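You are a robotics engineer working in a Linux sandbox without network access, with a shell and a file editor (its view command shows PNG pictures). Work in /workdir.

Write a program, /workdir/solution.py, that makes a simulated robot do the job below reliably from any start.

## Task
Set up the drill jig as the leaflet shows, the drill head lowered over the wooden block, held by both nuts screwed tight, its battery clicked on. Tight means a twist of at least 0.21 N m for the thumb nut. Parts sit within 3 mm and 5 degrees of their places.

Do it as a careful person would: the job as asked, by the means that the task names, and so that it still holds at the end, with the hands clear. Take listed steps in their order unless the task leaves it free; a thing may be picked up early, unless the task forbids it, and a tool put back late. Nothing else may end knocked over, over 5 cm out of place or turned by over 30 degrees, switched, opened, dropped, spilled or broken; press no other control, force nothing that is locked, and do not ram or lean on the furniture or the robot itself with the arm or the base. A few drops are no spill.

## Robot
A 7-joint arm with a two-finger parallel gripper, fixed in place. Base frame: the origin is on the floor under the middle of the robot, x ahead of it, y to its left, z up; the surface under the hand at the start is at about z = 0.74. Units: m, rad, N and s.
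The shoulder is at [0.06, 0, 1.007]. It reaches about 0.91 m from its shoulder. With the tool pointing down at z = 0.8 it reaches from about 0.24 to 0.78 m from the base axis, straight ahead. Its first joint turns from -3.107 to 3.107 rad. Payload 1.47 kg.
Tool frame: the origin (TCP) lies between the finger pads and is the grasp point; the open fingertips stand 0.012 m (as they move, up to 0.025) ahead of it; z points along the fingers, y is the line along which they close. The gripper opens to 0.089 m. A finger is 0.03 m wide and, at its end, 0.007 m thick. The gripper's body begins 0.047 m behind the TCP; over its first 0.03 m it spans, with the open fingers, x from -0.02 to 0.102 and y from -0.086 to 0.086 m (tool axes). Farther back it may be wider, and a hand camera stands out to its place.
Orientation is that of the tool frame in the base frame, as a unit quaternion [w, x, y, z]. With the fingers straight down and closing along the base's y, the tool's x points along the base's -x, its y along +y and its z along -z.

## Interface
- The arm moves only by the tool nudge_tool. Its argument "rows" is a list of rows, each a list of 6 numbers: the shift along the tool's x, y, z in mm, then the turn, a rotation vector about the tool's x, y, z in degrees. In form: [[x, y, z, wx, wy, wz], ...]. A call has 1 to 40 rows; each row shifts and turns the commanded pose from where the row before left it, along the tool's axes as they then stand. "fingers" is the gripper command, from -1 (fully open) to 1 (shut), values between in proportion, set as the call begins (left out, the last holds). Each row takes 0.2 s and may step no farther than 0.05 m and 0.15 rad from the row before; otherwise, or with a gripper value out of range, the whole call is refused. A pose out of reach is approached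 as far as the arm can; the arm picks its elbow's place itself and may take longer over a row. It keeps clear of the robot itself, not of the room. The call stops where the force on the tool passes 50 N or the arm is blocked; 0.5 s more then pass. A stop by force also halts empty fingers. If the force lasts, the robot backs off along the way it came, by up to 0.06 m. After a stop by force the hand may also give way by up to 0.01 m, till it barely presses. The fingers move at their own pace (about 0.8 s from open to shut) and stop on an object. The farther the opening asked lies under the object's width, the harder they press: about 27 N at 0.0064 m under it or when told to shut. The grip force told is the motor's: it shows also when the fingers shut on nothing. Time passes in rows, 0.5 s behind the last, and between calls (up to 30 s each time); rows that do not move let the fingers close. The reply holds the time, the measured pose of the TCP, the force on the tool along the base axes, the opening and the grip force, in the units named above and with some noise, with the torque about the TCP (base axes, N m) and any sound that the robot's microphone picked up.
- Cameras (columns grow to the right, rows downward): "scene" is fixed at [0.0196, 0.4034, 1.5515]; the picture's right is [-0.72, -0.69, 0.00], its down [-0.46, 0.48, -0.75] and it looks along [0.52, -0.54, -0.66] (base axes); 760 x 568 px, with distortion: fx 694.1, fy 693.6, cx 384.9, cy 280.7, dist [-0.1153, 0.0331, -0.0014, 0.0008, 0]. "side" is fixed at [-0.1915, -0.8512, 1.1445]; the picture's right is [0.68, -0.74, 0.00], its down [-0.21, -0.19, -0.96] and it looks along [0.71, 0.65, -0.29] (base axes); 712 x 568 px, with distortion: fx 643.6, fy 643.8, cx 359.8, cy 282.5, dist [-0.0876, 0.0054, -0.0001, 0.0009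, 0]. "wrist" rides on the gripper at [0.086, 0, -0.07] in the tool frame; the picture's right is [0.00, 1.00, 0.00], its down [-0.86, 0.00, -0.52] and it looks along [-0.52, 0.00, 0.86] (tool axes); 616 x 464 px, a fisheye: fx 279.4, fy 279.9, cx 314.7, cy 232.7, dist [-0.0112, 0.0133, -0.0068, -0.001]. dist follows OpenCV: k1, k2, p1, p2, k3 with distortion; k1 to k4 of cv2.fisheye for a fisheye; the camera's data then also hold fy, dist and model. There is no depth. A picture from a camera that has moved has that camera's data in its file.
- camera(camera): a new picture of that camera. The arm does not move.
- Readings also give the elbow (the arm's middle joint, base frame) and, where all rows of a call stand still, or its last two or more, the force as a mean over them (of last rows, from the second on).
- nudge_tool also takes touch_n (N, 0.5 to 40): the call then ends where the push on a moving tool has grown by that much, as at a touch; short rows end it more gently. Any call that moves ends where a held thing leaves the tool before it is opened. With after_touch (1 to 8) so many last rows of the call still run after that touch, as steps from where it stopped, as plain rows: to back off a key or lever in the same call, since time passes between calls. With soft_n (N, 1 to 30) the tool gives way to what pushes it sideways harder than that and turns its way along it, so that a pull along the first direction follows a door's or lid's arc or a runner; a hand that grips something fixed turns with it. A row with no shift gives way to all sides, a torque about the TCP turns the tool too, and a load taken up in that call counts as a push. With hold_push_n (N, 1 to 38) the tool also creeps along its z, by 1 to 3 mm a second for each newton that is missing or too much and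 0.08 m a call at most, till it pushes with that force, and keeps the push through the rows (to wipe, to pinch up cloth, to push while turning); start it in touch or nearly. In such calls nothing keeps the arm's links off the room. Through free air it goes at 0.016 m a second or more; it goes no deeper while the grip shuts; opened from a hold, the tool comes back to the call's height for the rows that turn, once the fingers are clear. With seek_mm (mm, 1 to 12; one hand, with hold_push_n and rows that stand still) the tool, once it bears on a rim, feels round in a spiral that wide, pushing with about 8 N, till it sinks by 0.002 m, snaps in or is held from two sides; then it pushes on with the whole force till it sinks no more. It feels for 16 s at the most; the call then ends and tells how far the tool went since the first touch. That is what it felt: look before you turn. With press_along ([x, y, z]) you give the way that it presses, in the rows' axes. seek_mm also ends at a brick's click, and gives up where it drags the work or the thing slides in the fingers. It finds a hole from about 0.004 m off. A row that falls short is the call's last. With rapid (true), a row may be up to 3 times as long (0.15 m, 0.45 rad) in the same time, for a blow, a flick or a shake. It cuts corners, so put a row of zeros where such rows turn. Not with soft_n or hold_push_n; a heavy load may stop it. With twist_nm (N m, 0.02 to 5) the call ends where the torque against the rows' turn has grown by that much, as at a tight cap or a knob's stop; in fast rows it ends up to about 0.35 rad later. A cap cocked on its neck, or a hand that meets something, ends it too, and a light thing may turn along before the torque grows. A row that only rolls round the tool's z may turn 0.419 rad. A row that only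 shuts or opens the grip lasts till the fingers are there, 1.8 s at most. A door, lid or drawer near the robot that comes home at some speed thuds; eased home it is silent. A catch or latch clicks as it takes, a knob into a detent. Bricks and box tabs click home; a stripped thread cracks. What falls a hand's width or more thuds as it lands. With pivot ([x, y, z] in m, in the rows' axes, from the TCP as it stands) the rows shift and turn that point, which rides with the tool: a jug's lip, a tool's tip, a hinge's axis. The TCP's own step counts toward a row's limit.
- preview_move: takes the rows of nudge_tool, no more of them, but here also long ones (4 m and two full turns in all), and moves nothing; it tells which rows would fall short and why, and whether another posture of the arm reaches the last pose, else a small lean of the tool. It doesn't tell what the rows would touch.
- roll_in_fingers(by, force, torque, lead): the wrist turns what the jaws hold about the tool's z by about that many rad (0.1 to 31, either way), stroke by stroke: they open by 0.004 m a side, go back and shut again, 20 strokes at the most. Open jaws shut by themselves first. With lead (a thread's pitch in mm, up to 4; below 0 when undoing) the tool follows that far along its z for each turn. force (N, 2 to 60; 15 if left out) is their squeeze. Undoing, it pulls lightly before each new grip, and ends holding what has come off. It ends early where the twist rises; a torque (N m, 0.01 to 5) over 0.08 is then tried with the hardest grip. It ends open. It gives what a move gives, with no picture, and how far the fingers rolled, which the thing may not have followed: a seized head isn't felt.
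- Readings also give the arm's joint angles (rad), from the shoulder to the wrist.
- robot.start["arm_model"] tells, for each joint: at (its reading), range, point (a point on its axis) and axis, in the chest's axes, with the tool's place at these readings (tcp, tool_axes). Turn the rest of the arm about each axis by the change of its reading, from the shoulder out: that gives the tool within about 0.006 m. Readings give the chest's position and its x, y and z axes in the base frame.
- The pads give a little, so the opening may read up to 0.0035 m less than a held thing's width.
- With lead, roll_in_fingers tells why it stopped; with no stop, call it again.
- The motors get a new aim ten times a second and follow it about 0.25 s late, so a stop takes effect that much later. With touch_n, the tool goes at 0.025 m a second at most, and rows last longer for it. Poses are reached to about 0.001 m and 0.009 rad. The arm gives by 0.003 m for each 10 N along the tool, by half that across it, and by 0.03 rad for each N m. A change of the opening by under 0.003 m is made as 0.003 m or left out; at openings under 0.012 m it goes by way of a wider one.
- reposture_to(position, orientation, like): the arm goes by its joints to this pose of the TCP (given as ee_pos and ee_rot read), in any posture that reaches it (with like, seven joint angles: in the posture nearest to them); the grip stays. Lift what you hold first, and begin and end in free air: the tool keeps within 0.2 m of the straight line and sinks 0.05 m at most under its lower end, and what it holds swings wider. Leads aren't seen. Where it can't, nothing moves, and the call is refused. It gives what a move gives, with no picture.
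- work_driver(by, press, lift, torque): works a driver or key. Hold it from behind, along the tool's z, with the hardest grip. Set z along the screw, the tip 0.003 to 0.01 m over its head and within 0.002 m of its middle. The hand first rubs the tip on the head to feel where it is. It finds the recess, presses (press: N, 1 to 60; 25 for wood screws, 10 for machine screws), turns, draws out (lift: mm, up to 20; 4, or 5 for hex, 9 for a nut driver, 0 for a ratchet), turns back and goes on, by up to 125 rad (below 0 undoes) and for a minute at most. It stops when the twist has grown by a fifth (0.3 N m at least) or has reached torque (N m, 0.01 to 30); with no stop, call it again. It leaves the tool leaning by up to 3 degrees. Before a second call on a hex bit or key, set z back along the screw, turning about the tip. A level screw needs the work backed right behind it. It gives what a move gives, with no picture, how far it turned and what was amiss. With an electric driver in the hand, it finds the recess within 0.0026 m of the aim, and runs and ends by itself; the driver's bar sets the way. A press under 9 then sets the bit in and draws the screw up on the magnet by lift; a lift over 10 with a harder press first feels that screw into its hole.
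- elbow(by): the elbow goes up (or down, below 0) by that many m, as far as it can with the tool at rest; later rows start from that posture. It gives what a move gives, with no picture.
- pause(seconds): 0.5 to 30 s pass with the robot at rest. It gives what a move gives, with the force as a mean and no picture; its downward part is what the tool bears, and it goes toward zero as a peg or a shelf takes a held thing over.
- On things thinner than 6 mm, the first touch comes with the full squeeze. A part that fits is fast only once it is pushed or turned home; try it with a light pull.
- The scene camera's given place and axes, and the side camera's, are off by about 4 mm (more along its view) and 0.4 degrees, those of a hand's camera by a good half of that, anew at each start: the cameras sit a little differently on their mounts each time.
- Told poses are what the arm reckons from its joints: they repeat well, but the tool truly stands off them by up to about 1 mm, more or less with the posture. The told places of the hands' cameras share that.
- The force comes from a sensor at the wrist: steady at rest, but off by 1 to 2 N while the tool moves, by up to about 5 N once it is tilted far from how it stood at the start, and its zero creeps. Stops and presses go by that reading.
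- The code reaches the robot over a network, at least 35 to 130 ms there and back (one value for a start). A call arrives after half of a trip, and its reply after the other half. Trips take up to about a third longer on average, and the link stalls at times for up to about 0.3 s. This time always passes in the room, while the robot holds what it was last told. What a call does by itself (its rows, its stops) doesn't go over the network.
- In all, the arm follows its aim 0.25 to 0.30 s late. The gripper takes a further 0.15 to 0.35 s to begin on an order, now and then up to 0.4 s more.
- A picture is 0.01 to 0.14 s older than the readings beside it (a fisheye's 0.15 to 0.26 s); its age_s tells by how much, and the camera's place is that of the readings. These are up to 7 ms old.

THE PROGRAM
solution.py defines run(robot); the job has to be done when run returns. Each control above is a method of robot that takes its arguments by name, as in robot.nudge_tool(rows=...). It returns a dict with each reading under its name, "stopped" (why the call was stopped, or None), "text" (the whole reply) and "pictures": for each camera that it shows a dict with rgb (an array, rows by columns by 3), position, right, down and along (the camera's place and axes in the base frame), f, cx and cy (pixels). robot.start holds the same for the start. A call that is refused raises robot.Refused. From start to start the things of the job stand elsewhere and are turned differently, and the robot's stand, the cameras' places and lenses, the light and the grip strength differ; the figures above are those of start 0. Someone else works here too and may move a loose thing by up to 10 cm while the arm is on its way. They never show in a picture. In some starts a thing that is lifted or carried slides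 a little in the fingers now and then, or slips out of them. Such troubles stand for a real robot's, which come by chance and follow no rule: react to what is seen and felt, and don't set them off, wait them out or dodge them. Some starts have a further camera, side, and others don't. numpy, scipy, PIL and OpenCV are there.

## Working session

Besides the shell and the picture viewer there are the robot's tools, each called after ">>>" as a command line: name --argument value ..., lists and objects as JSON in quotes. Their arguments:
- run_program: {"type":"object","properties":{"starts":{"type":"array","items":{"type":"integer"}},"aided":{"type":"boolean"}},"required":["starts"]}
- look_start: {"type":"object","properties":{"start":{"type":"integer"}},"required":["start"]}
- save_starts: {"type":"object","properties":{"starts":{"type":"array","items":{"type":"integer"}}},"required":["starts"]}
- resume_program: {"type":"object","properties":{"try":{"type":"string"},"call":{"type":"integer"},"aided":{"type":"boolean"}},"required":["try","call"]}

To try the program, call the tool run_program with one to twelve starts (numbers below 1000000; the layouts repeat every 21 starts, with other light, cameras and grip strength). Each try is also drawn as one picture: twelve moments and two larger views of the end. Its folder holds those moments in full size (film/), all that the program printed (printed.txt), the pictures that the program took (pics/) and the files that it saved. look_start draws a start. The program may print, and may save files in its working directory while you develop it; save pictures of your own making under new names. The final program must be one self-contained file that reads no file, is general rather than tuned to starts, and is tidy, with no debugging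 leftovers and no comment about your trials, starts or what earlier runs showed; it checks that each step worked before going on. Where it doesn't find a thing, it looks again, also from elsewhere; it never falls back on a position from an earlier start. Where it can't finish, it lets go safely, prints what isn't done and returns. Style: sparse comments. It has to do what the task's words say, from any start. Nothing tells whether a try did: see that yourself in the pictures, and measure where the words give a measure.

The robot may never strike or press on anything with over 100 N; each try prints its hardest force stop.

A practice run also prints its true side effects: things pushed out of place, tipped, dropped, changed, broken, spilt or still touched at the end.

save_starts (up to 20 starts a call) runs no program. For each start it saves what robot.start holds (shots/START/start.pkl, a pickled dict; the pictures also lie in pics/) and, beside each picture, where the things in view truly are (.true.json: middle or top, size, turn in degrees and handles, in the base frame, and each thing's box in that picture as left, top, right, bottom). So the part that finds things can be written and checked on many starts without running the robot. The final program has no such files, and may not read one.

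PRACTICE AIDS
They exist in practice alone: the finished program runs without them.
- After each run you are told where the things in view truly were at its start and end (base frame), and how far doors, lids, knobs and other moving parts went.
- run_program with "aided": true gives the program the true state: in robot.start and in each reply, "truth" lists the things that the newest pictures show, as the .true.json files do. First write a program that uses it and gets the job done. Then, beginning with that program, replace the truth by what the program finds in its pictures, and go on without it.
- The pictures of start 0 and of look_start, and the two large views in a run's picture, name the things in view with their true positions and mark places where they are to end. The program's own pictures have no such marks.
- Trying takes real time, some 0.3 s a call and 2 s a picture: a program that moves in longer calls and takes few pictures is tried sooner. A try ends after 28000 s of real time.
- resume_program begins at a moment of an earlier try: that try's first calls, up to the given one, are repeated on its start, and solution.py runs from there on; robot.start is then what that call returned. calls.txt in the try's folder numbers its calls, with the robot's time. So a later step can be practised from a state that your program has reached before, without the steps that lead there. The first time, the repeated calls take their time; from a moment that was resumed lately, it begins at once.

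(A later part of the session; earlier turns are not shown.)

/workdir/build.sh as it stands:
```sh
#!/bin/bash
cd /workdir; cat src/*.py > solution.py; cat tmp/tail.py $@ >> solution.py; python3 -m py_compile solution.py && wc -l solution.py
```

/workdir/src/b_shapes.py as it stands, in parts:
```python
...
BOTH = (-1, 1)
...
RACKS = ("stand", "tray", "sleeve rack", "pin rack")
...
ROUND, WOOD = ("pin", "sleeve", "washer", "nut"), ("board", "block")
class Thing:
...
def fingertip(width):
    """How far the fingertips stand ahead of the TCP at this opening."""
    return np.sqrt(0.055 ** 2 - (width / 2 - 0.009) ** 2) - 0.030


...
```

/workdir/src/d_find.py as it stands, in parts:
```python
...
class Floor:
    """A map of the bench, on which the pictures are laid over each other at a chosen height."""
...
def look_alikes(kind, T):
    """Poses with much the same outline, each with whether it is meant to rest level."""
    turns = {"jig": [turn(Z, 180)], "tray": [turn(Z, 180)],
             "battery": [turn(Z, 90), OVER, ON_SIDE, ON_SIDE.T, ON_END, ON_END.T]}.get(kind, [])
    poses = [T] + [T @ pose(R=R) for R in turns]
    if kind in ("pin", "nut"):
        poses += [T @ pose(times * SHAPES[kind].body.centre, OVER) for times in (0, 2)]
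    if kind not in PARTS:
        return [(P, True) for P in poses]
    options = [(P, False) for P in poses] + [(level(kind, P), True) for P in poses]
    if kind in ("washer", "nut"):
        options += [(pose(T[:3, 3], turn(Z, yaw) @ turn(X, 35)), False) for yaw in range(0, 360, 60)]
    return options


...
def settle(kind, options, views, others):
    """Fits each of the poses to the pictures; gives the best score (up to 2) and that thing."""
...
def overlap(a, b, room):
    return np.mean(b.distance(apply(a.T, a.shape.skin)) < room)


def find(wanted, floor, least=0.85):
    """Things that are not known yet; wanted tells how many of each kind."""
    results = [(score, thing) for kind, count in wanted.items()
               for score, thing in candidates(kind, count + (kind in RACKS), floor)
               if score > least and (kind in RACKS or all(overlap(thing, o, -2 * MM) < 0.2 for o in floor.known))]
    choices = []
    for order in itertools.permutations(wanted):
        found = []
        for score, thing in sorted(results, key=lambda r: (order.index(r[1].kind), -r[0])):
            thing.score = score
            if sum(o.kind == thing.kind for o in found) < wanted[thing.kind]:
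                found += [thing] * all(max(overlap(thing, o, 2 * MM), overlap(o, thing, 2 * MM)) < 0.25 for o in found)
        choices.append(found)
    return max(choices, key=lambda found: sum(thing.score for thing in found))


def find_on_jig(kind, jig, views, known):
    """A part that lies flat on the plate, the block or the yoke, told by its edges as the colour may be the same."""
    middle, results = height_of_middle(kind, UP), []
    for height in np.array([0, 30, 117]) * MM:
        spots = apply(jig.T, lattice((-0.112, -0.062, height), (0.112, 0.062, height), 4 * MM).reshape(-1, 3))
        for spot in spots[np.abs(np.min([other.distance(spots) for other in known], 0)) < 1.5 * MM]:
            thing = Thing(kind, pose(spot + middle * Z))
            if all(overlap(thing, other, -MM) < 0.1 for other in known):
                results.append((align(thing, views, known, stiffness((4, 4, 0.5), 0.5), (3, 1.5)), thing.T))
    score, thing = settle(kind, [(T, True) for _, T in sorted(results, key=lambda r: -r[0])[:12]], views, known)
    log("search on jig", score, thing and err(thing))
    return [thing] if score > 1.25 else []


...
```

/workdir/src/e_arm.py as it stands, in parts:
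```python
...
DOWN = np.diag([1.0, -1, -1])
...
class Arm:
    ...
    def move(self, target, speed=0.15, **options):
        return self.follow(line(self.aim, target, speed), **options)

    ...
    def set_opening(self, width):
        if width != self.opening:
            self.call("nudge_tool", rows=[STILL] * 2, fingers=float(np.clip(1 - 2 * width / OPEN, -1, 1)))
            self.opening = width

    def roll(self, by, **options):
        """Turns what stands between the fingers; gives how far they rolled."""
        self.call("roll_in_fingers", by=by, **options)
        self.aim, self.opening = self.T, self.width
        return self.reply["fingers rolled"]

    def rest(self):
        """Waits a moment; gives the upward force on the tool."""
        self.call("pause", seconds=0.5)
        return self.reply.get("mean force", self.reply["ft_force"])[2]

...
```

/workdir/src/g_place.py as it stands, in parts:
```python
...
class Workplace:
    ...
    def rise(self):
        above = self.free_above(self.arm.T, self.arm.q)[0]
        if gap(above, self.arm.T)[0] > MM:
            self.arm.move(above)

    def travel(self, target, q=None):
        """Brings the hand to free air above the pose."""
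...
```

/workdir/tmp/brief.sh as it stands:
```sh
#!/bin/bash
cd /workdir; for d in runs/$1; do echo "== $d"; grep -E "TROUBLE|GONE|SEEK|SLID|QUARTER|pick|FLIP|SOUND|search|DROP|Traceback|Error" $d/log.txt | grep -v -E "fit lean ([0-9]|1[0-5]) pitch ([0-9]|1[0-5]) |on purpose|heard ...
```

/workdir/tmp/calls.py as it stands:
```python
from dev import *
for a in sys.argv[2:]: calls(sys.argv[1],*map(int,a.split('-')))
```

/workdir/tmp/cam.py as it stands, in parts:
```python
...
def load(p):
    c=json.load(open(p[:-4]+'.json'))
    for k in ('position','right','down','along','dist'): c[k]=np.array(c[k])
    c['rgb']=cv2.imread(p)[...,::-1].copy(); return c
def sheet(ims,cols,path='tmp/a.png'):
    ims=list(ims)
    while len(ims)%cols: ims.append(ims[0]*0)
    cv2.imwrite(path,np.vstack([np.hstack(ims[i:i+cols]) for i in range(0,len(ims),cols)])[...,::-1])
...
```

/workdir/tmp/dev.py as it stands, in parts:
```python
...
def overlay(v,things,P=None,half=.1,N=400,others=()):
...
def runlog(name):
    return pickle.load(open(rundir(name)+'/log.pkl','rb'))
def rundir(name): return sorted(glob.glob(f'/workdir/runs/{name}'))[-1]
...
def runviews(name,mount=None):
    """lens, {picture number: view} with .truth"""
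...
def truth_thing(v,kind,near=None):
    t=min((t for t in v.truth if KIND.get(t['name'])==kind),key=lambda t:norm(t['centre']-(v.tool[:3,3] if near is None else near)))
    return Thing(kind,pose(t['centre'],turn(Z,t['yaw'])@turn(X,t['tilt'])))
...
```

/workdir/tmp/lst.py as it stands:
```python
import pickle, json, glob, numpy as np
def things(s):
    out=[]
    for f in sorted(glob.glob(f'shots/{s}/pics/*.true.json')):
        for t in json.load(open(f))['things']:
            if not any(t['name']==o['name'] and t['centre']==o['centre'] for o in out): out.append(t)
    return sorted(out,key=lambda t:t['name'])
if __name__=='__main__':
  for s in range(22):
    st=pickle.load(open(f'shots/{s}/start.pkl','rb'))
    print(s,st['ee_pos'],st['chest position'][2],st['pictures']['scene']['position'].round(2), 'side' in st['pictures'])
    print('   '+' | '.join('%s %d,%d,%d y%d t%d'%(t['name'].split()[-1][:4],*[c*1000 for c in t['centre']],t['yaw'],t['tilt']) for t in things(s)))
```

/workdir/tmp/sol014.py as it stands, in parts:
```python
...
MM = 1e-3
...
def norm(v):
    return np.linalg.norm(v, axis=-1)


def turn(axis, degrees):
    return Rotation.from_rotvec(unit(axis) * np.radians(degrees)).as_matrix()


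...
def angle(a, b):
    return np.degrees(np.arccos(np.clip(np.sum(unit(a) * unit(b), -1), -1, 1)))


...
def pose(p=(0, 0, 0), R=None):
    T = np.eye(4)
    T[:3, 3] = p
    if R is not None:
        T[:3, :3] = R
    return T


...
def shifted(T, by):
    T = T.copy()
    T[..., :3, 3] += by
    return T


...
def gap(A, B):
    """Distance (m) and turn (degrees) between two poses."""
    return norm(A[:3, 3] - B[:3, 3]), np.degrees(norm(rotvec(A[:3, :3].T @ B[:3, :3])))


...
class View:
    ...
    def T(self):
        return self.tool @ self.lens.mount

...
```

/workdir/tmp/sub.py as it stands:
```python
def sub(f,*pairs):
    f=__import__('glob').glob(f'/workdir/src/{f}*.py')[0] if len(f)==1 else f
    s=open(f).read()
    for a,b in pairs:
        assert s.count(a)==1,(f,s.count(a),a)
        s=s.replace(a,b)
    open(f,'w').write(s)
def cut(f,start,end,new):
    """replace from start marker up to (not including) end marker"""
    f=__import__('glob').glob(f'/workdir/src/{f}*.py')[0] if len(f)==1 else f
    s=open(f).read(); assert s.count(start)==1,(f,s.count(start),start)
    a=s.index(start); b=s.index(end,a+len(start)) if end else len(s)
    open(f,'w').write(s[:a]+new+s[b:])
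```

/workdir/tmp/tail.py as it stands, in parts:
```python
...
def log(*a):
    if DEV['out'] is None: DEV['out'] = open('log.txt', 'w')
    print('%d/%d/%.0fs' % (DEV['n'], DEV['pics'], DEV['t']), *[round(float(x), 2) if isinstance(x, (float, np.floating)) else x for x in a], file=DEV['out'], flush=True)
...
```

```bash
cd /workdir && tmp/brief.sh '020_*'
```

```text
== runs/020_start0
100/23 TROUBLE the held thing left the tool|111/26 search board [(([ 672, -143, 745]), 1.52, ([-0.6, 0.3, -0.2]))]|130/30 DROP board |144/33 search board [(([ 527, -196, 768]), 1.22, ([ -0.4, 1. , -14.6]))]|165/37 SLID board prior err [-0.5 -1.5 -4.8] err [ 0.8 -3.9 -2.5]|165/37 TROUBLE the board sits too badly in the fingers|206/41 SEEK |234/46 DROP block |249/49 search block [(([ 413, -215, 749]), 1.76, ([0.2, 1.1, 0.1]))]|297/58 DROP sleeve |298/58 SOUND heard thud|311/61 search sleeve [(([558 , -38.95, 750]), 1.73, ([-0.1, 1. , 0.3]))]|326/64 sleeve fetch l37p53 |383/73 DROP sleeve |384/73 SOUND heard thud|397/76 search sleeve [(([ 709, -239, 750 ]), 1.56, ([0.5, 0. , 0.2]))]|407/79 sleeve fetch l22p67 |460/87 head fit l30p60 |494/92 TROUBLE the held thing left the tool|506/95 search washer [(([ 518, -383, 758 ]), 1.6, ([-0. , 0.1, 0.9]))]|527/99 DROP washer |528/99 SOUND heard thud|541/102 search washer [(([ 598, -123, 756]), 1.03, ([ 5.4, 1. , -1.8]))]|594/111 DROP washer |595/111 SOUND heard thud|609/114 search washer [(([ 465, -272, 753]), 0.88, ([6.7, 0.1, 2.2]))]|620/117 GONE washer [ 466 -273 752] [ 7.3 -0.2 1.5]|620/117 search washer []|620/117 washer fit l37p38 |620/117 TROUBLE the washer has moved|630/120 search washer []|645/124 search washer []|645/124 search on jig 1.46 [0. 0.7 0.3]|651/126 TROUBLE there is no way to take hold of the washer|657/128 TROUBLE there is no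 way to take hold of the washer|663/130 TROUBLE there is no way to take hold of the washer|669/132 TROUBLE there is no way to take hold of the washer|675/134 TROUBLE there is no way to take hold of the washer|681/136 TROUBLE there is no way to take hold of the washer|687/138 TROUBLE there is no way to take hold of the washer|693/140 TROUBLE there is no way to take hold of the washer|
== runs/020_start19
72/18 TROUBLE the held thing left the tool|85/21 search pin [(([ 655, -125, 745]), 1.34, ([-0.1, 0.2, -2. ]))]|95/24 pin fetch l52p38 |154/33 DROP board |169/36 search board [(([ 566, -185, 787]), 1.51, ([-0.2, 0.2, -0.2]))]|183/39 board fetch l0p0 |209/42 TROUBLE the held thing left the tool|221/45 search board [(([463, 71.05, 745]), 1.6, ([-0.2, 0. , -0.1]))]|239/49 SLID board prior err [1.3 1.2 5.8] err [ 0.3 1.1 -1.2]|272/54 DROP block |286/57 search block [(([ 650, -188, 748]), 1.63, ([-0.1, -0.4, -0.2]))]|335/66 DROP sleeve |336/66 SOUND heard thud|349/69 search sleeve [(([ 500, -136, 804]), 1.47, ([-0.3, -0.4, -0.9]))]|397/78 DROP sleeve |398/78 SOUND heard thud|411/81 search sleeve [(([ 587, -281, 805]), 1.59, ([ 0.1, -0.2, 0.2]))]|488/95 DROP washer |489/95 SOUND heard thud|503/98 search washer []|519/102 search washer []|519/102 search on jig 1.74 [ 0.2 -0. 0.6]|527/104 TROUBLE there is no way to take hold of the washer|535/106 TROUBLE there is no way to take hold of the washer|543/108 TROUBLE there is no way to take hold of the washer|552/110 TROUBLE there is no way to take hold of the washer|560/112 TROUBLE there is no way to take hold of the washer|568/114 TROUBLE there is no way to take hold of the washer|576/116 TROUBLE there is no way to take hold of the washer|584/118 TROUBLE there is no way to take hold of the washer|592/120 TROUBLE there is no way to take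 hold of the washer|
== runs/020_start8
109/24 DROP board |124/27 search board [(([ 433, -156, 755]), 1.53, ([ 0.8, 0.5, -0.7]))]|173/36 DROP block |187/39 search block [(([ 583, -136, 763]), 1.4, ([ -2.2, -1. , -17.4]))]|195/41 TROUBLE there is no way to take hold of the block|203/43 TROUBLE there is no way to take hold of the block|211/45 TROUBLE there is no way to take hold of the block|219/47 TROUBLE there is no way to take hold of the block|227/49 TROUBLE there is no way to take hold of the block|235/51 TROUBLE there is no way to take hold of the block|243/53 TROUBLE there is no way to take hold of the block|251/55 TROUBLE there is no way to take hold of the block|259/57 TROUBLE there is no way to take hold of the block|
```

```bash
cd /workdir && export OMP_NUM_THREADS=1 OPENBLAS_NUM_THREADS=1 && cat > tmp/dn.py <<'E'
from dev import *
ims=[]
for name,kind in (('020_start0','washer'),('020_start19','washer'),('020_start8','block')):
    lens,V=runviews(name); S=pickle.load(open(rundir(name)+'/snaps.pkl','rb'))[-1]
    W=[Thing(k,T) for k,T,f in S[2]]; t=min((w for w,s in zip(W,S[2]) if w.kind==kind and not s[2]),key=lambda w:norm(w.p-W[0].p))
    j=[int(m[1]) for l in open(rundir(name)+'/log.txt') for m in [re.match(r'\d+/(\d+)/\S+ inspect '+kind,l)] if m][-1]
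    tr=truth_thing(V[j],kind,t.p); print(name,angle(t.T[:3,2],Z),angle(tr.T[:3,2],Z),(t.p-tr.p)*1e3)
    ims+=[overlay(V[i],[t],t.p,.05+t.shape.radius/2,260,W) for i in (j-1,j)]
cam.sheet(ims,6,'tmp/o.png')
E
python3 tmp/dn.py
```

```text
020_start0 0.0017866602279293265 0.00011459665254114654 [-0.03  0.58  0.65]
020_start19 0.0015847752309685861 0.00011459665254114654 [0.13 0.11 1.02]
020_start8 1.5815007243410297 48.000000000055195 [ -1.48  -0.95 -17.55]
```

View /workdir/tmp/o.png

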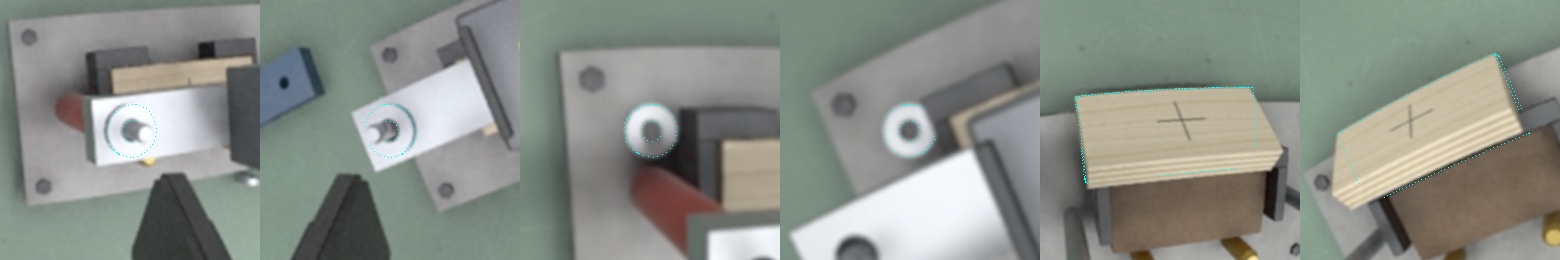

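```bash
cd /workdir && export OMP_NUM_THREADS=1 OPENBLAS_NUM_THREADS=1 && cat > tmp/e1.py <<'E'
from sub import *
sub('d',('''        options += [(pose(T[:3, 3], turn(Z, yaw) @ turn(X, 35)), False) for yaw in range(0, 360, 60)]
''','''        options += [(pose(T[:3, 3], turn(Z, yaw) @ turn(X, lean)), False) for yaw in range(0, 360, 60) for lean in (35, 70)]
    if kind in WOOD:
        options += [(shifted(T, 0.012 * Z) @ pose(R=turn(axis, s * lean)), False) for axis, lean in ((X, 40), (Y, 15)) for s in BOTH]
'''),
('''def find(wanted''','''def has_own_place(thing, known):
    return all(overlap(thing, o, -2 * MM) < 0.2 and (o.kind != thing.kind or norm(o.p - thing.p) > 4 * MM) for o in known)


def find(wanted'''),
("(kind in RACKS or all(overlap(thing, o, -2 * MM) < 0.2 for o in floor.known))","(kind in RACKS or has_own_place(thing, floor.known))"),
("if score > 1.25 else []","if score > 1.25 and has_own_place(thing, known) else []"))
E
python3 tmp/e1.py; cat > tmp/dn.py <<'E'
from dev import *
for name,kind,pics,at in (('020_start0','washer',(112,113,114),[.459,-.273,.751]),('020_start0','washer',(100,101,102),[.593,-.124,.758]),('020_start0','board',(31,32,33),[.527,-.196,.78]),('020_start8','block',(37,38,39),[.586,-.136,.781]),('017_start19','nut',(127,128,129),[.365,-.365,.754])):
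    lens,V=runviews(name); S=pickle.load(open(rundir(name)+'/snaps.pkl','rb')); S=[s for s in S if s[1]<pics[0]][-1]
    W=[Thing(k,T) for k,T,f in S[2]]; at=np.array(at); vs=[V[p] for p in pics]
    f=find({kind:1},Floor(vs,W,at[:2]-.15,at[:2]+.15,.002)); tr=truth_thing(V[pics[-1]+2],kind,at)
    for t in f:
        s,u=settle(kind,look_alikes(kind,t.T),[V[pics[-1]+1],V[pics[-1]+2]],W)
        print(name,kind,'true %.0f'%angle(tr.T[:3,2],Z),'found %.2f %.0f'%(t.score,angle(t.T[:3,2],Z)),(t.p-tr.p)*1e3,'insp %.2f %.0f'%(s,angle(u.T[:3,2],Z)),(u.p-tr.p)*1e3)
E
python3 tmp/dn.py; cat > tmp/x_tight.py <<'E'

class TightJob(Job):
    def fit(self, seat):
        if seat.kind == 'battery':
            arm = self.arm
            for s in self.seats[-3:-1]:
                low = (self.jig.T @ s.T)[:3, 3] + (fingertip(0.03) - 2 * MM) * Z
                arm.set_opening(0.04); T = pose(low, self.jig.T[:3, :3] @ DOWN)
                self.travel(T); arm.move(T, .025, touch_n=6); arm.set_opening(0); arm.rest(); t0 = arm.reply['torque'][2]; A = arm.T; out = []
                for a in (.3, .6, .9, 1.2, 1.5, 2, 2.5, 3):
                    arm.move(T @ pose(R=turn(Z, a))); arm.rest(); out.append((round(float(gap(A, arm.T)[1]), 1), round(arm.reply['torque'][2] - t0, 2)))
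                    if abs(out[-1][1]) > .3: break
                log('TIGHT', out); arm.move(T); arm.set_opening(.04); self.rise()
        super().fit(seat)
Job = TightJob
E
./build.sh tmp/x_tight.py
```

```text
020_start0 washer true 90 found 0.87 33 [ 2.36 -0.06 -2.21] insp 0.68 41 [ 3.44  1.15 -3.09]
020_start0 washer true 0 found 1.05 44 [ 5.58 -0.25 -3.43] insp 1.52 5 [0.02 0.7  1.02]
020_start0 board true 156 found 1.49 25 [-0.12  0.27  0.14] insp 1.62 24 [ 0.01  0.18 -0.07]
020_start8 block true 48 found 1.46 39 [-1.03  0.04 -3.77] insp 1.36 0 [-1.17 -0.89 -6.55]
017_start19 nut true 90 found 1.24 80 [-2.93 -1.88  0.08] insp 1.45 90 [-0.18  0.1   0.05]
1887 solution.py
```

>>> run_program --starts '[43,46,59,56,51,44]' --aided true

```text
start 43: the program ran to its end; ended at 1055 s after 470 calls; force stops 0; side effects: none; picture: runs/021_start43/film.png
truly, at the start (base frame, m): waste board middle [0.411, -0.192, 0.746], turned -63.0 degrees; wooden block middle [0.416, 0.066, 0.749], turned 111.0 degrees; stop pin middle [0.654, -0.287, 0.764], turned -129.0 degrees; depth sleeve middle [0.615, 0.08, 0.797], turned -90.0 degrees; thick washer middle [0.531, -0.482, 0.756], turned -89.0 degrees; stop pin middle [0.612, -0.285, 0.764], turned -131.0 degrees; depth sleeve middle [0.615, 0.02, 0.797], turned -90.0 degrees; thick washer middle [0.516, -0.55, 0.755], turned -110.0 degrees; small drill head middle [0.61, -0.555, 0.827], turned -90.0 degrees; thumb nut middle [0.412, -0.481, 0.748], turned -95.0 degrees; thumb nut middle [0.438, -0.636, 0.748], turned -91.0 degrees; battery pack middle [0.73, -0.559, 0.757], turned -49.0 degrees
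truly, at the end (base frame, m): waste board middle [0.534, -0.301, 0.762], turned -90.0 degrees; wooden block middle [0.535, -0.3, 0.777], turned 90.0 degrees; stop pin middle [0.502, -0.335, 0.768], turned -134.0 degrees; depth sleeve middle [0.535, -0.378, 0.805], turned -151.0 degrees; thick washer middle [0.535, -0.222, 0.875], turned 115.0 degrees; stop pin middle [0.502, -0.265, 0.768], turned -73.0 degrees; depth sleeve middle [0.535, -0.222, 0.805], turned -120.0 degrees; thick washer middle [0.535, -0.378, 0.875], turned 35.0 degrees; small drill head middle [0.535, -0.301, 0.862], turned -90.0 degrees; thumb nut middle [0.535, -0.222, 0.886], turned -98.0 degrees; thumb nut middle [0.535, -0.378, 0.886], turned -104.0 degrees; battery pack middle [0.535, -0.301, 0.946], turned 90.0 degrees
The drill jig is set up.

start 46: the program ran to its end; ended at 1046 s after 467 calls; force stops 0; side effects: none; picture: runs/021_start46/film.png
truly, at the start (base frame, m): waste board middle [0.693, -0.184, 0.746], turned 172.0 degrees; wooden block middle [0.422, 0.24, 0.749], turned 23.0 degrees; stop pin middle [0.473, 0.022, 0.764], turned 7.0 degrees; depth sleeve middle [0.615, 0.28, 0.797], turned -90.0 degrees; thick washer middle [0.52, -0.285, 0.758], turned -90.0 degrees; stop pin middle [0.508, -0.239, 0.75], turned -50.0 degrees; depth sleeve middle [0.615, 0.22, 0.797], turned -90.0 degrees; thick washer middle [0.51, -0.352, 0.754], turned -87.0 degrees; small drill head middle [0.678, -0.451, 0.763], turned -41.0 degrees; thumb nut middle [0.499, -0.41, 0.756], turned 163.0 degrees; thumb nut middle [0.46, -0.357, 0.748], turned 65.0 degrees; battery pack middle [0.421, -0.218, 0.757], turned 135.0 degrees
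truly, at the end (base frame, m): waste board middle [0.535, -0.101, 0.762], turned -90.0 degrees; wooden block middle [0.535, -0.1, 0.777], turned -90.0 degrees; stop pin middle [0.502, -0.065, 0.768], turned 35.0 degrees; depth sleeve middle [0.535, -0.178, 0.805], turned -135.0 degrees; thick washer middle [0.535, -0.022, 0.875], turned -112.0 degrees; stop pin middle [0.502, -0.135, 0.768], turned 57.0 degrees; depth sleeve middle [0.535, -0.022, 0.805], turned -109.0 degrees; thick washer middle [0.535, -0.178, 0.875], turned 60.0 degrees; small drill head middle [0.535, -0.1, 0.862], turned 90.0 degrees; thumb nut middle [0.535, -0.178, 0.886], turned 162.0 degrees; thumb nut middle [0.535, -0.022, 0.886], turned 86.0 degrees; battery pack middle [0.535, -0.1, 0.946], turned 90.0 degrees
The drill jig is set up.

start 59: the program ran to its end; ended at 452 s after 129 calls; force stops 0; side effects: none; picture: runs/021_start59/film.png
truly, at the start (base frame, m): waste board middle [0.732, 0.012, 0.746], turned -177.0 degrees; wooden block middle [0.306, 0.066, 0.749], turned 112.0 degrees; stop pin middle [0.546, 0.106, 0.764], turned 98.0 degrees; depth sleeve middle [0.615, 0.18, 0.797], turned -90.0 degrees; thick washer middle [0.52, -0.385, 0.758], turned -90.0 degrees; stop pin middle [0.678, -0.313, 0.764], turned -164.0 degrees; depth sleeve middle [0.615, 0.12, 0.797], turned -90.0 degrees; thick washer middle [0.529, -0.481, 0.75], turned -86.0 degrees; small drill head middle [0.765, -0.468, 0.763], turned -112.0 degrees; thumb nut middle [0.36, -0.31, 0.748], turned 70.0 degrees; thumb nut middle [0.407, -0.395, 0.748], turned -8.0 degrees; battery pack middle [0.548, -0.337, 0.757], turned 92.0 degrees
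truly, at the end (base frame, m): waste board middle [0.732, 0.012, 0.746], turned -177.0 degrees; wooden block middle [0.306, 0.066, 0.749], turned 112.0 degrees; stop pin middle [0.572, -0.102, 0.763], turned -1.0 degrees; depth sleeve middle [0.615, 0.18, 0.797], turned -90.0 degrees; thick washer middle [0.52, -0.385, 0.758], turned -90.0 degrees; stop pin middle [0.678, -0.313, 0.764], turned -164.0 degrees; depth sleeve middle [0.615, 0.12, 0.797], turned -90.0 degrees; thick washer middle [0.529, -0.481, 0.75], turned -86.0 degrees; small drill head middle [0.765, -0.468, 0.763], turned -112.0 degrees; thumb nut middle [0.36, -0.31, 0.748], turned 70.0 degrees; thumb nut middle [0.407, -0.395, 0.748], turned -8.0 degrees; battery pack middle [0.548, -0.337, 0.757], turned 92.0 degrees
Stopped: there is no way to take hold of the pin.
Not done: pin, pin, board, block, sleeve, sleeve, head, washer, washer, nut, nut, battery.

start 56: the program ran to its end; ended at 1203 s after 557 calls; force stops 0; side effects: none; picture: runs/021_start56/film.png
truly, at the start (base frame, m): waste board middle [0.712, -0.183, 0.746], turned -85.0 degrees; wooden block middle [0.441, 0.241, 0.749], turned -98.0 degrees; stop pin middle [0.711, 0.098, 0.764], turned -16.0 degrees; depth sleeve middle [0.615, 0.18, 0.797], turned -90.0 degrees; thick washer middle [0.514, -0.383, 0.758], turned -98.0 degrees; stop pin middle [0.713, -0.08, 0.764], turned 50.0 degrees; depth sleeve middle [0.615, 0.12, 0.797], turned -90.0 degrees; thick washer middle [0.511, -0.431, 0.757], turned -103.0 degrees; small drill head middle [0.734, -0.415, 0.763], turned -26.0 degrees; thumb nut middle [0.432, -0.537, 0.748], turned 133.0 degrees; thumb nut middle [0.691, -0.558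, 0.748], turned -102.0 degrees; battery pack middle [0.447, -0.62, 0.757], turned 49.0 degrees
truly, at the end (base frame, m): waste board middle [0.535, -0.201, 0.762], turned -90.0 degrees; wooden block middle [0.535, -0.2, 0.777], turned 90.0 degrees; stop pin middle [0.502, -0.165, 0.768], turned 5.0 degrees; depth sleeve middle [0.535, -0.278, 0.805], turned -140.0 degrees; thick washer middle [0.535, -0.122, 0.875], turned -105.0 degrees; stop pin middle [0.502, -0.235, 0.768], turned 26.0 degrees; depth sleeve middle [0.535, -0.122, 0.805], turned -118.0 degrees; thick washer middle [0.535, -0.279, 0.875], turned 158.0 degrees; small drill head middle [0.535, -0.2, 0.862], turned -90.0 degrees; thumb nut middle [0.535, -0.122, 0.886], turned 80.0 degrees; thumb nut middle [0.535, -0.278, 0.886], turned 44.0 degrees; battery pack middle [0.535, -0.2, 0.946], turned 90.0 degrees
The drill jig is set up.

start 51: the program ran to its end; ended at 1070 s after 516 calls; force stops 0; side effects: none; picture: runs/021_start51/film.png
truly, at the start (base frame, m): waste board middle [0.506, -0.006, 0.746], turned -50.0 degrees; wooden block middle [0.781, 0.089, 0.749], turned 105.0 degrees; stop pin middle [0.797, -0.119, 0.764], turned 8.0 degrees; depth sleeve middle [0.715, 0.18, 0.797], turned -90.0 degrees; thick washer middle [0.619, -0.376, 0.757], turned -84.0 degrees; stop pin middle [0.735, -0.063, 0.764], turned -123.0 degrees; depth sleeve middle [0.715, 0.12, 0.797], turned -90.0 degrees; thick washer middle [0.619, -0.455, 0.75], turned -105.0 degrees; small drill head middle [0.78, -0.449, 0.76], turned -89.0 degrees; thumb nut middle [0.486, -0.368, 0.748], turned 131.0 degrees; thumb nut middle [0.476, -0.512, 0.748], turned 125.0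 degrees; battery pack middle [0.675, -0.599, 0.757], turned 103.0 degrees
truly, at the end (base frame, m): waste board middle [0.635, -0.2, 0.762], turned -90.0 degrees; wooden block middle [0.636, -0.201, 0.777], turned 90.0 degrees; stop pin middle [0.602, -0.235, 0.768], turned 0.0 degrees; depth sleeve middle [0.635, -0.279, 0.805], turned -136.0 degrees; thick washer middle [0.635, -0.122, 0.875], turned 55.0 degrees; stop pin middle [0.602, -0.166, 0.768], turned -92.0 degrees; depth sleeve middle [0.635, -0.122, 0.805], turned -116.0 degrees; thick washer middle [0.635, -0.278, 0.875], turned -81.0 degrees; small drill head middle [0.635, -0.2, 0.862], turned -90.0 degrees; thumb nut middle [0.635, -0.122, 0.886], turned 129.0 degrees; thumb nut middle [0.635, -0.278, 0.886], turned 168.0 degrees; battery pack middle [0.635, -0.2, 0.946], turned 90.0 degrees
The drill jig is set up.

start 44: the program ran to its end; ended at 1033 s after 458 calls; force stops 0; side effects: none; picture: runs/021_start44/film.png
truly, at the start (base frame, m): waste board middle [0.77, 0.206, 0.746], turned 110.0 degrees; wooden block middle [0.756, -0.061, 0.749], turned -109.0 degrees; stop pin middle [0.689, -0.281, 0.764], turned 136.0 degrees; depth sleeve middle [0.665, 0.18, 0.797], turned -90.0 degrees; thick washer middle [0.565, -0.386, 0.758], turned -84.0 degrees; stop pin middle [0.506, -0.216, 0.764], turned -46.0 degrees; depth sleeve middle [0.665, 0.12, 0.797], turned -90.0 degrees; thick washer middle [0.569, -0.476, 0.75], turned -96.0 degrees; small drill head middle [0.66, -0.455, 0.827], turned -90.0 degrees; thumb nut middle [0.389, -0.371, 0.748], turned 26.0 degrees; thumb nut middle [0.472, -0.483, 0.748], turned 60.0 degrees; battery pack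 middle [0.366, -0.472, 0.757], turned -103.0 degrees
truly, at the end (base frame, m): waste board middle [0.584, -0.2, 0.762], turned 90.0 degrees; wooden block middle [0.585, -0.2, 0.777], turned -90.0 degrees; stop pin middle [0.552, -0.235, 0.768], turned 128.0 degrees; depth sleeve middle [0.584, -0.278, 0.805], turned -138.0 degrees; thick washer middle [0.585, -0.122, 0.875], turned -112.0 degrees; stop pin middle [0.552, -0.165, 0.768], turned 0.0 degrees; depth sleeve middle [0.585, -0.123, 0.805], turned -129.0 degrees; thick washer middle [0.584, -0.278, 0.875], turned -119.0 degrees; small drill head middle [0.585, -0.2, 0.862], turned -90.0 degrees; thumb nut middle [0.585, -0.122, 0.886], turned 36.0 degrees; thumb nut middle [0.585, -0.278, 0.886], turned 32.0 degrees; battery pack middle [0.585, -0.2, 0.946], turned -90.0 degrees
The drill jig is set up.
```

```bash
cd /workdir && tmp/brief.sh '021_*'; grep -h TIGHT runs/021_*/log.txt
```

```text
== runs/021_start43
206/43 head fit l37p38 |221/44 SEEK |238/48 washer fit l3p38 |268/53 washer fit l6p30 |423/70 battery nip l35p35 |453/74 SLID battery prior err [ 1.1 -0. 3.9] err [-0.4 0.1 0.8]|
== runs/021_start44
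97/23 board fetch l7p0 |224/46 head fit l23p23 |
== runs/021_start46
66/18 pin fit l29p45 |97/23 GONE board [ 692 -183 746] [-40. 61.7 0.3]|97/23 search board [(([ 733, -244, 745]), 1.8, ([ 0. , 0.3, -0.3]))]|97/23 TROUBLE the board has moved|215/46 head slide l37p90 |232/49 head fit l30p60 |286/59 washer fit l8p23 |
== runs/021_start51
86/19 SEEK sank |132/28 block fetch l7p0 |219/42 SLID sleeve prior err [-0.5 -0.8 0.2] err [-1.9 0.1 -2.9]|239/46 head fit l62p15 |265/51 washer fit l4p30 |366/67 GONE nut [ 475 -512 748 ] [44.5 32.6 0. ]|366/67 search nut [(([ 430, -544, 747]), 1.56, ([-0.9, 0.1, -1. ]))]|366/67 TROUBLE the nut has moved|463/76 battery fetch l52p53 |483/78 GONE battery [ 390 -260 757] [4.8 9.7 0.8]|483/78 search battery [(([ 385, -270, 757]), 1.32, ([-0.4, -0. , 0.4]))]|
== runs/021_start56
104/24 SLID board prior err [0. 0. 3.6] err [-0.4 0. -0.5]|205/43 head slide l15p90 |223/46 GONE head [ 692 -291 763 ] [-99. -22.5 0.1]|223/46 search head [(([ 791, -269 , 762]), 1.34, ([ 0.5, -0. , -0.5]))]|223/46 head fit l38p53 |223/46 TROUBLE the head has moved|232/49 head fit l53p38 |241/50 SLID head prior err [-1.6 0.4 2.3] err [-0.9 0.6 0.3]|247/50 SEEK sank |290/59 washer fit l2p38 |323/64 TROUBLE the held thing left the tool|334/67 search nut [(([ 478, -522 , 748]), 1.44, ([-0.2, 0. , 0.1]))]|344/70 nut fetch l45p135 |365/73 nut fit l60p30 |377/74 SLID nut prior err [ 5.7 1.1 -1.4] err [3.5 0.4 1.9]|383/74 SEEK sank |411/79 nut fetch l60p60 |539/89 SEEK sank |
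== runs/021_start59
45/13 SOUND heard thud|45/13 TROUBLE the held thing left the tool|56/16 search pin [(([ 570, -102, 762]), 1.38, ([-1. , -0.3, -0.6]))]|64/18 TROUBLE there is no way to take hold of the pin|72/20 TROUBLE there is no way to take hold of the pin|80/22 TROUBLE there is no way to take hold of the pin|88/24 TROUBLE there is no way to take hold of the pin|96/26 TROUBLE there is no way to take hold of the pin|104/28 TROUBLE there is no way to take hold of the pin|112/30 TROUBLE there is no way to take hold of the pin|120/32 TROUBLE there is no way to take hold of the pin|128/34 TROUBLE there is no way to take hold of the pin|
384/67/908s TIGHT [(0.0, -0.04), (0.6, -0.1), (0.6, -0.06), (0.8, -0.14), (1.1, -0.13), (1.6, -0.1), (2.1, -0.05), (2.8, -0.07)]
409/67/936s TIGHT [(0.0, 0.01), (0.4, 0.09), (1.0, 0.2), (1.0, 0.16), (1.5, 0.03), (1.9, 0.17), (2.4, 0.19), (2.9, 0.07)]
395/70/953s TIGHT [(0.5, 0.11), (0.5, 0.1), (0.8, 0.11), (1.0, 0.1), (1.5, 0.09), (1.8, 0.11), (2.3, 0.12), (2.8, 0.09)]
420/70/981s TIGHT [(0.1, 0.01), (0.4, 0.05), (0.7, 0.01), (1.0, 0.1), (1.1, -0.03), (1.6, 0.03), (2.1, 0.02), (2.6, 0.11)]
402/73/959s TIGHT [(0.0, 0.01), (0.7, 0.17), (0.8, 0.06), (1.3, 0.09), (1.3, 0.01), (2.1, -0.01), (2.3, 0.0), (2.9, 0.0)]
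427/73/986s TIGHT [(0.2, 0.04), (0.2, 0.11), (0.5, 0.04), (0.7, 0.16), (1.1, 0.07), (1.7, 0.18), (2.0, 0.19), (2.5, 0.17)]
424/73/938s TIGHT [(0.2, 0.06), (0.7, 0.04), (0.7, 0.08), (1.3, 0.06), (1.5, 0.01), (2.3, 0.05), (2.4, 0.06), (3.1, 0.06)]
449/73/966s TIGHT [(0.0, 0.01), (0.2, 0.03), (0.4, 0.08), (0.7, 0.05), (1.1, 0.05), (1.7, 0.06), (1.9, 0.06), (2.7, 0.04)]
485/85/1102s TIGHT [(0.1, -0.04), (0.5, 0.01), (0.5, -0.04), (1.1, 0.0), (1.1, -0.02), (1.8, 0.09), (2.4, -0.02), (2.9, 0.0)]
510/85/1129s TIGHT [(0.1, 0.09), (0.6, 0.16), (0.6, 0.08), (1.2, 0.15), (1.2, 0.0), (1.9, 0.08), (2.4, 0.05), (2.9, 0.1)]
```

```bash
cd /workdir && export OMP_NUM_THREADS=1 OPENBLAS_NUM_THREADS=1 && cat > tmp/dn.py <<'E'
from dev import *
for s in (43,44,46):
    st,L=runlog('021_start%d'%s)
    print(s,[(i,[(round(t['yaw'],1),round(t['centre'][2]*1e3,1)) for t in r.get('truth',[]) if 'nut' in t['name'] and t['centre'][2]>.88]) for i,(n,k,r) in enumerate(L,1) if n=='camera'][-8::1][2:])
st,L=runlog('021_start44')
for i,(n,k,r) in enumerate(L,1):
    if n=='roll_in_fingers' and r['stopped']: print(i,r['text'][:900].replace('\n',' | '))
E
python3 tmp/dn.py; python3 tmp/calls.py 021_start44 368-380 | cut -c1-200
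```

```text
43 [(423, [(-98.0, 886.0), (-104.0, 886.0)]), (437, [(-98.0, 886.0), (-104.0, 886.0)]), (440, [(-98.0, 886.0), (-104.0, 886.0)]), (443, [(-98.0, 886.0), (-104.0, 886.0)]), (453, [(-98.0, 886.0), (-104.0, 886.0)]), (468, [(-98.0, 886.0), (-104.0, 886.0)])]
44 [(372, [(36.0, 886.0), (33.0, 886.0)]), (428, [(36.0, 886.0), (32.0, 886.0)]), (431, [(36.0, 886.0), (32.0, 886.0)]), (434, [(36.0, 886.0), (32.0, 886.0)]), (443, [(36.0, 886.0), (32.0, 886.0)]), (456, [(36.0, 886.0), (32.0, 886.0)])]
46 [(379, [(163.0, 886.0), (83.0, 886.0)]), (436, [(162.0, 886.0), (86.0, 886.0)]), (439, [(162.0, 886.0), (86.0, 886.0)]), (442, [(162.0, 886.0), (86.0, 886.0)]), (452, [(162.0, 886.0), (86.0, 886.0)]), (465, [(162.0, 886.0), (86.0, 886.0)])]
330 time_s: 710.5 | ee_pos: [0.5842, -0.1232, 0.911] | ee_rot: [-0.005, 1.0, -0.018, 0.003] | ft_force: [0.1, -0.4, 0.2] | mean force: [0.0, -0.33, 0.35] | torque: [0.05, 0.05, 0.01] | width: 0.0452 | grip_force: 0.1 | joint angles: [0.131, 0.3, -0.405, 1.854, 0.15, 1.014, -0.302] | elbow: [0.1939, -0.003, 1.273] | chest position: [0.0002, 0.0001, 1.007] | chest axes: [[1.0, 0.0, 0.0], [0.0, 1.0, 0.0], [0.0, 0.0, 1.0]] | fingers rolled: 13.212 | strokes: 8 | stopped: the twist at the wrist rose to the torque asked for
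369 time_s: 924.1 | ee_pos: [0.5831, -0.2803, 0.9083] | ee_rot: [0.0, -0.567, 0.824, 0.001] | ft_force: [0.0, -0.3, 0.2] | mean force: [-0.11, -0.28, 0.25] | torque: [0.02, 0.03, 0.0] | width: 0.044 | grip_force: 0.1 | joint angles: [-0.171, 0.497, -0.4, 1.581, 0.209, 1.107, 1.314] | elbow: [0.236, -0.051, 1.2411] | chest position: [0.0002, 0.0001, 1.007] | chest axes: [[1.0, 0.0, 0.0], [0.0, 1.0, 0.0], [0.0, 0.0, 1.0]] | fingers rolled: 4.957 | strokes: 4 | stopped: the twist at the wrist rose to the torque asked for
368 nudge 1 0.8s {'touch_n': 6} ask [-0.3 -0.  -1.6] err [ 0.4 -0.1 -0.4 -0.2 -0.6 -0.1] F [0.  0.  0.6] w44.8 Mz 0.01 
369 roll_ 0 37.1s {'by': 25, 'torque': 0.33, 'lead': 1.25} ask [0. 0. 0.] err [ -0.9  -1.3  -0.4  -0.2   0.5 100.5] F [-0.1 -0.3  0.2] w44.0 Mz 0.0 {'stopped': 'the twist at the wrist rose to the torq
370 nudge 2 1.1s {} ask [ 0.  -0.  47.1] err [-0.1  0.6 -0.4  0.   0.2  0. ] F [-0.3 -0.3 -0.4] w44.0 Mz 0.0 
371 pause 0 1.0s {} ask [0. 0. 0.] err [ 0.1  0.1  0.5 -0.  -0.2 -0. ] F [-0.3 -0.2  0.2] w44.0 Mz 0.0 
373 nudge 2 1.8s {'fingers': 0.1} ask [0. 0. 0.] err [0. 0. 0. 0. 0. 0.] F [-0.4 -0.2  0.2] w40.0 Mz 0.0 
374 repos 0 1.1s {} ask [ 2.1 -1.2 67.5] err [ 0.1  0.1  0.1 -0.   0.1  0. ] F [-0.2 -0.1  0.3] w40.0 Mz 0.0 
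375 repos 0 1.3s {} ask [  2.4 156.9 -14.2] err [ 0.4  0.4  0.5 -0.1 -0.   0. ] F [-0.2 -0.1  0.2] w40.0 Mz 0.0 
376 repos 0 0.9s {} ask [ -4.    0.5 -65.4] err [-0.  -0.3  0.7 -0.4 -0.1  0.1] F [-0.4 -0.2 -0.1] w40.0 Mz 0.01 
377 nudge 8 2.3s {'touch_n': 6} ask [  0.1  -0.2 -35.4] err [ 0.3  0.2 -0.8  0.1 -0.1 -0.1] F [-0.1 -0.4  0.1] w40.0 Mz 0.0 
378 nudge 2 1.4s {'fingers': 1.0} ask [0. 0. 0.] err [-0.3  0.1 -0.4  0.3  0.5 -0. ] F [-0.6 -0.1  0.4] w30.0 Mz 0.03 
379 pause 0 1.1s {} ask [0. 0. 0.] err [0. 0. 0. 0. 0. 0.] F [-1.3  0.   0.5] w30.0 Mz 0.0 
380 nudge 1 1.6s {} ask [0. 0. 0.] err [-0.1  0.   0.  -0.3 -0.2  0.1] F [ 0.1 -0.7  0.2] w30.0 Mz 0.13 
```

```bash
cd /workdir; ls; wc -l src/*.py; cat build.sh; ls tmp | head -80; ls runs | tail -20
```

```text
__pycache__
build.sh
pics
runs
shots
solution.py
src
start0
tmp
  157 src/a_base.py
  206 src/b_shapes.py
  187 src/c_view.py
  281 src/d_find.py
  444 src/e_arm.py
   46 src/f_seats.py
  167 src/g_place.py
  331 src/h_job.py
 1819 total
#!/bin/bash
cd /workdir; cat src/*.py > solution.py; cat tmp/tail.py $@ >> solution.py; python3 -m py_compile solution.py && wc -l solution.py
a.png
b.png
brief.sh
c.png
calls.py
cam.py
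dev.py
dim2.py
dims.py
dn.py
e.py
e1.py
findall.py
g1.txt
g2.txt
g27.py
gb.py
gone.py
h15.py
h15b.py
hd.py
held.py
k0.png
k1.png
k1.txt
k10.png
k15.png
k17.png
k18.png
k2.txt
k6.png
k7.png
kflip.py
ksim.py
lst.py
m1.txt
m2.txt
mc.py
nv.py
o.png
o1
o2
ori.py
plantest.py
replay.py
sol014.py
sub.py
survey.py
t.py
t1.py
t2.py
t3.py
t4.py
t5.py
tail.py
tl.py
tones.pkl
world0.pkl
world1.pkl
world10.pkl
world12.pkl
world15.pkl
world17.pkl
world20.pkl
world3.pkl
world4.pkl
world5.pkl
world7.pkl
world9.pkl
x1.py
x_arm.py
x_drop.py
x_flip.py
x_onjig.py
x_ref.py
x_tight.py
016_start41
017_start11
017_start16
017_start19
017_start8
018_start13
018_start15
018_start6
019_start13
019_start27
019_start36
020_start0
020_start19
020_start8
021_start43
021_start44
021_start46
021_start51
021_start56
021_start59
```

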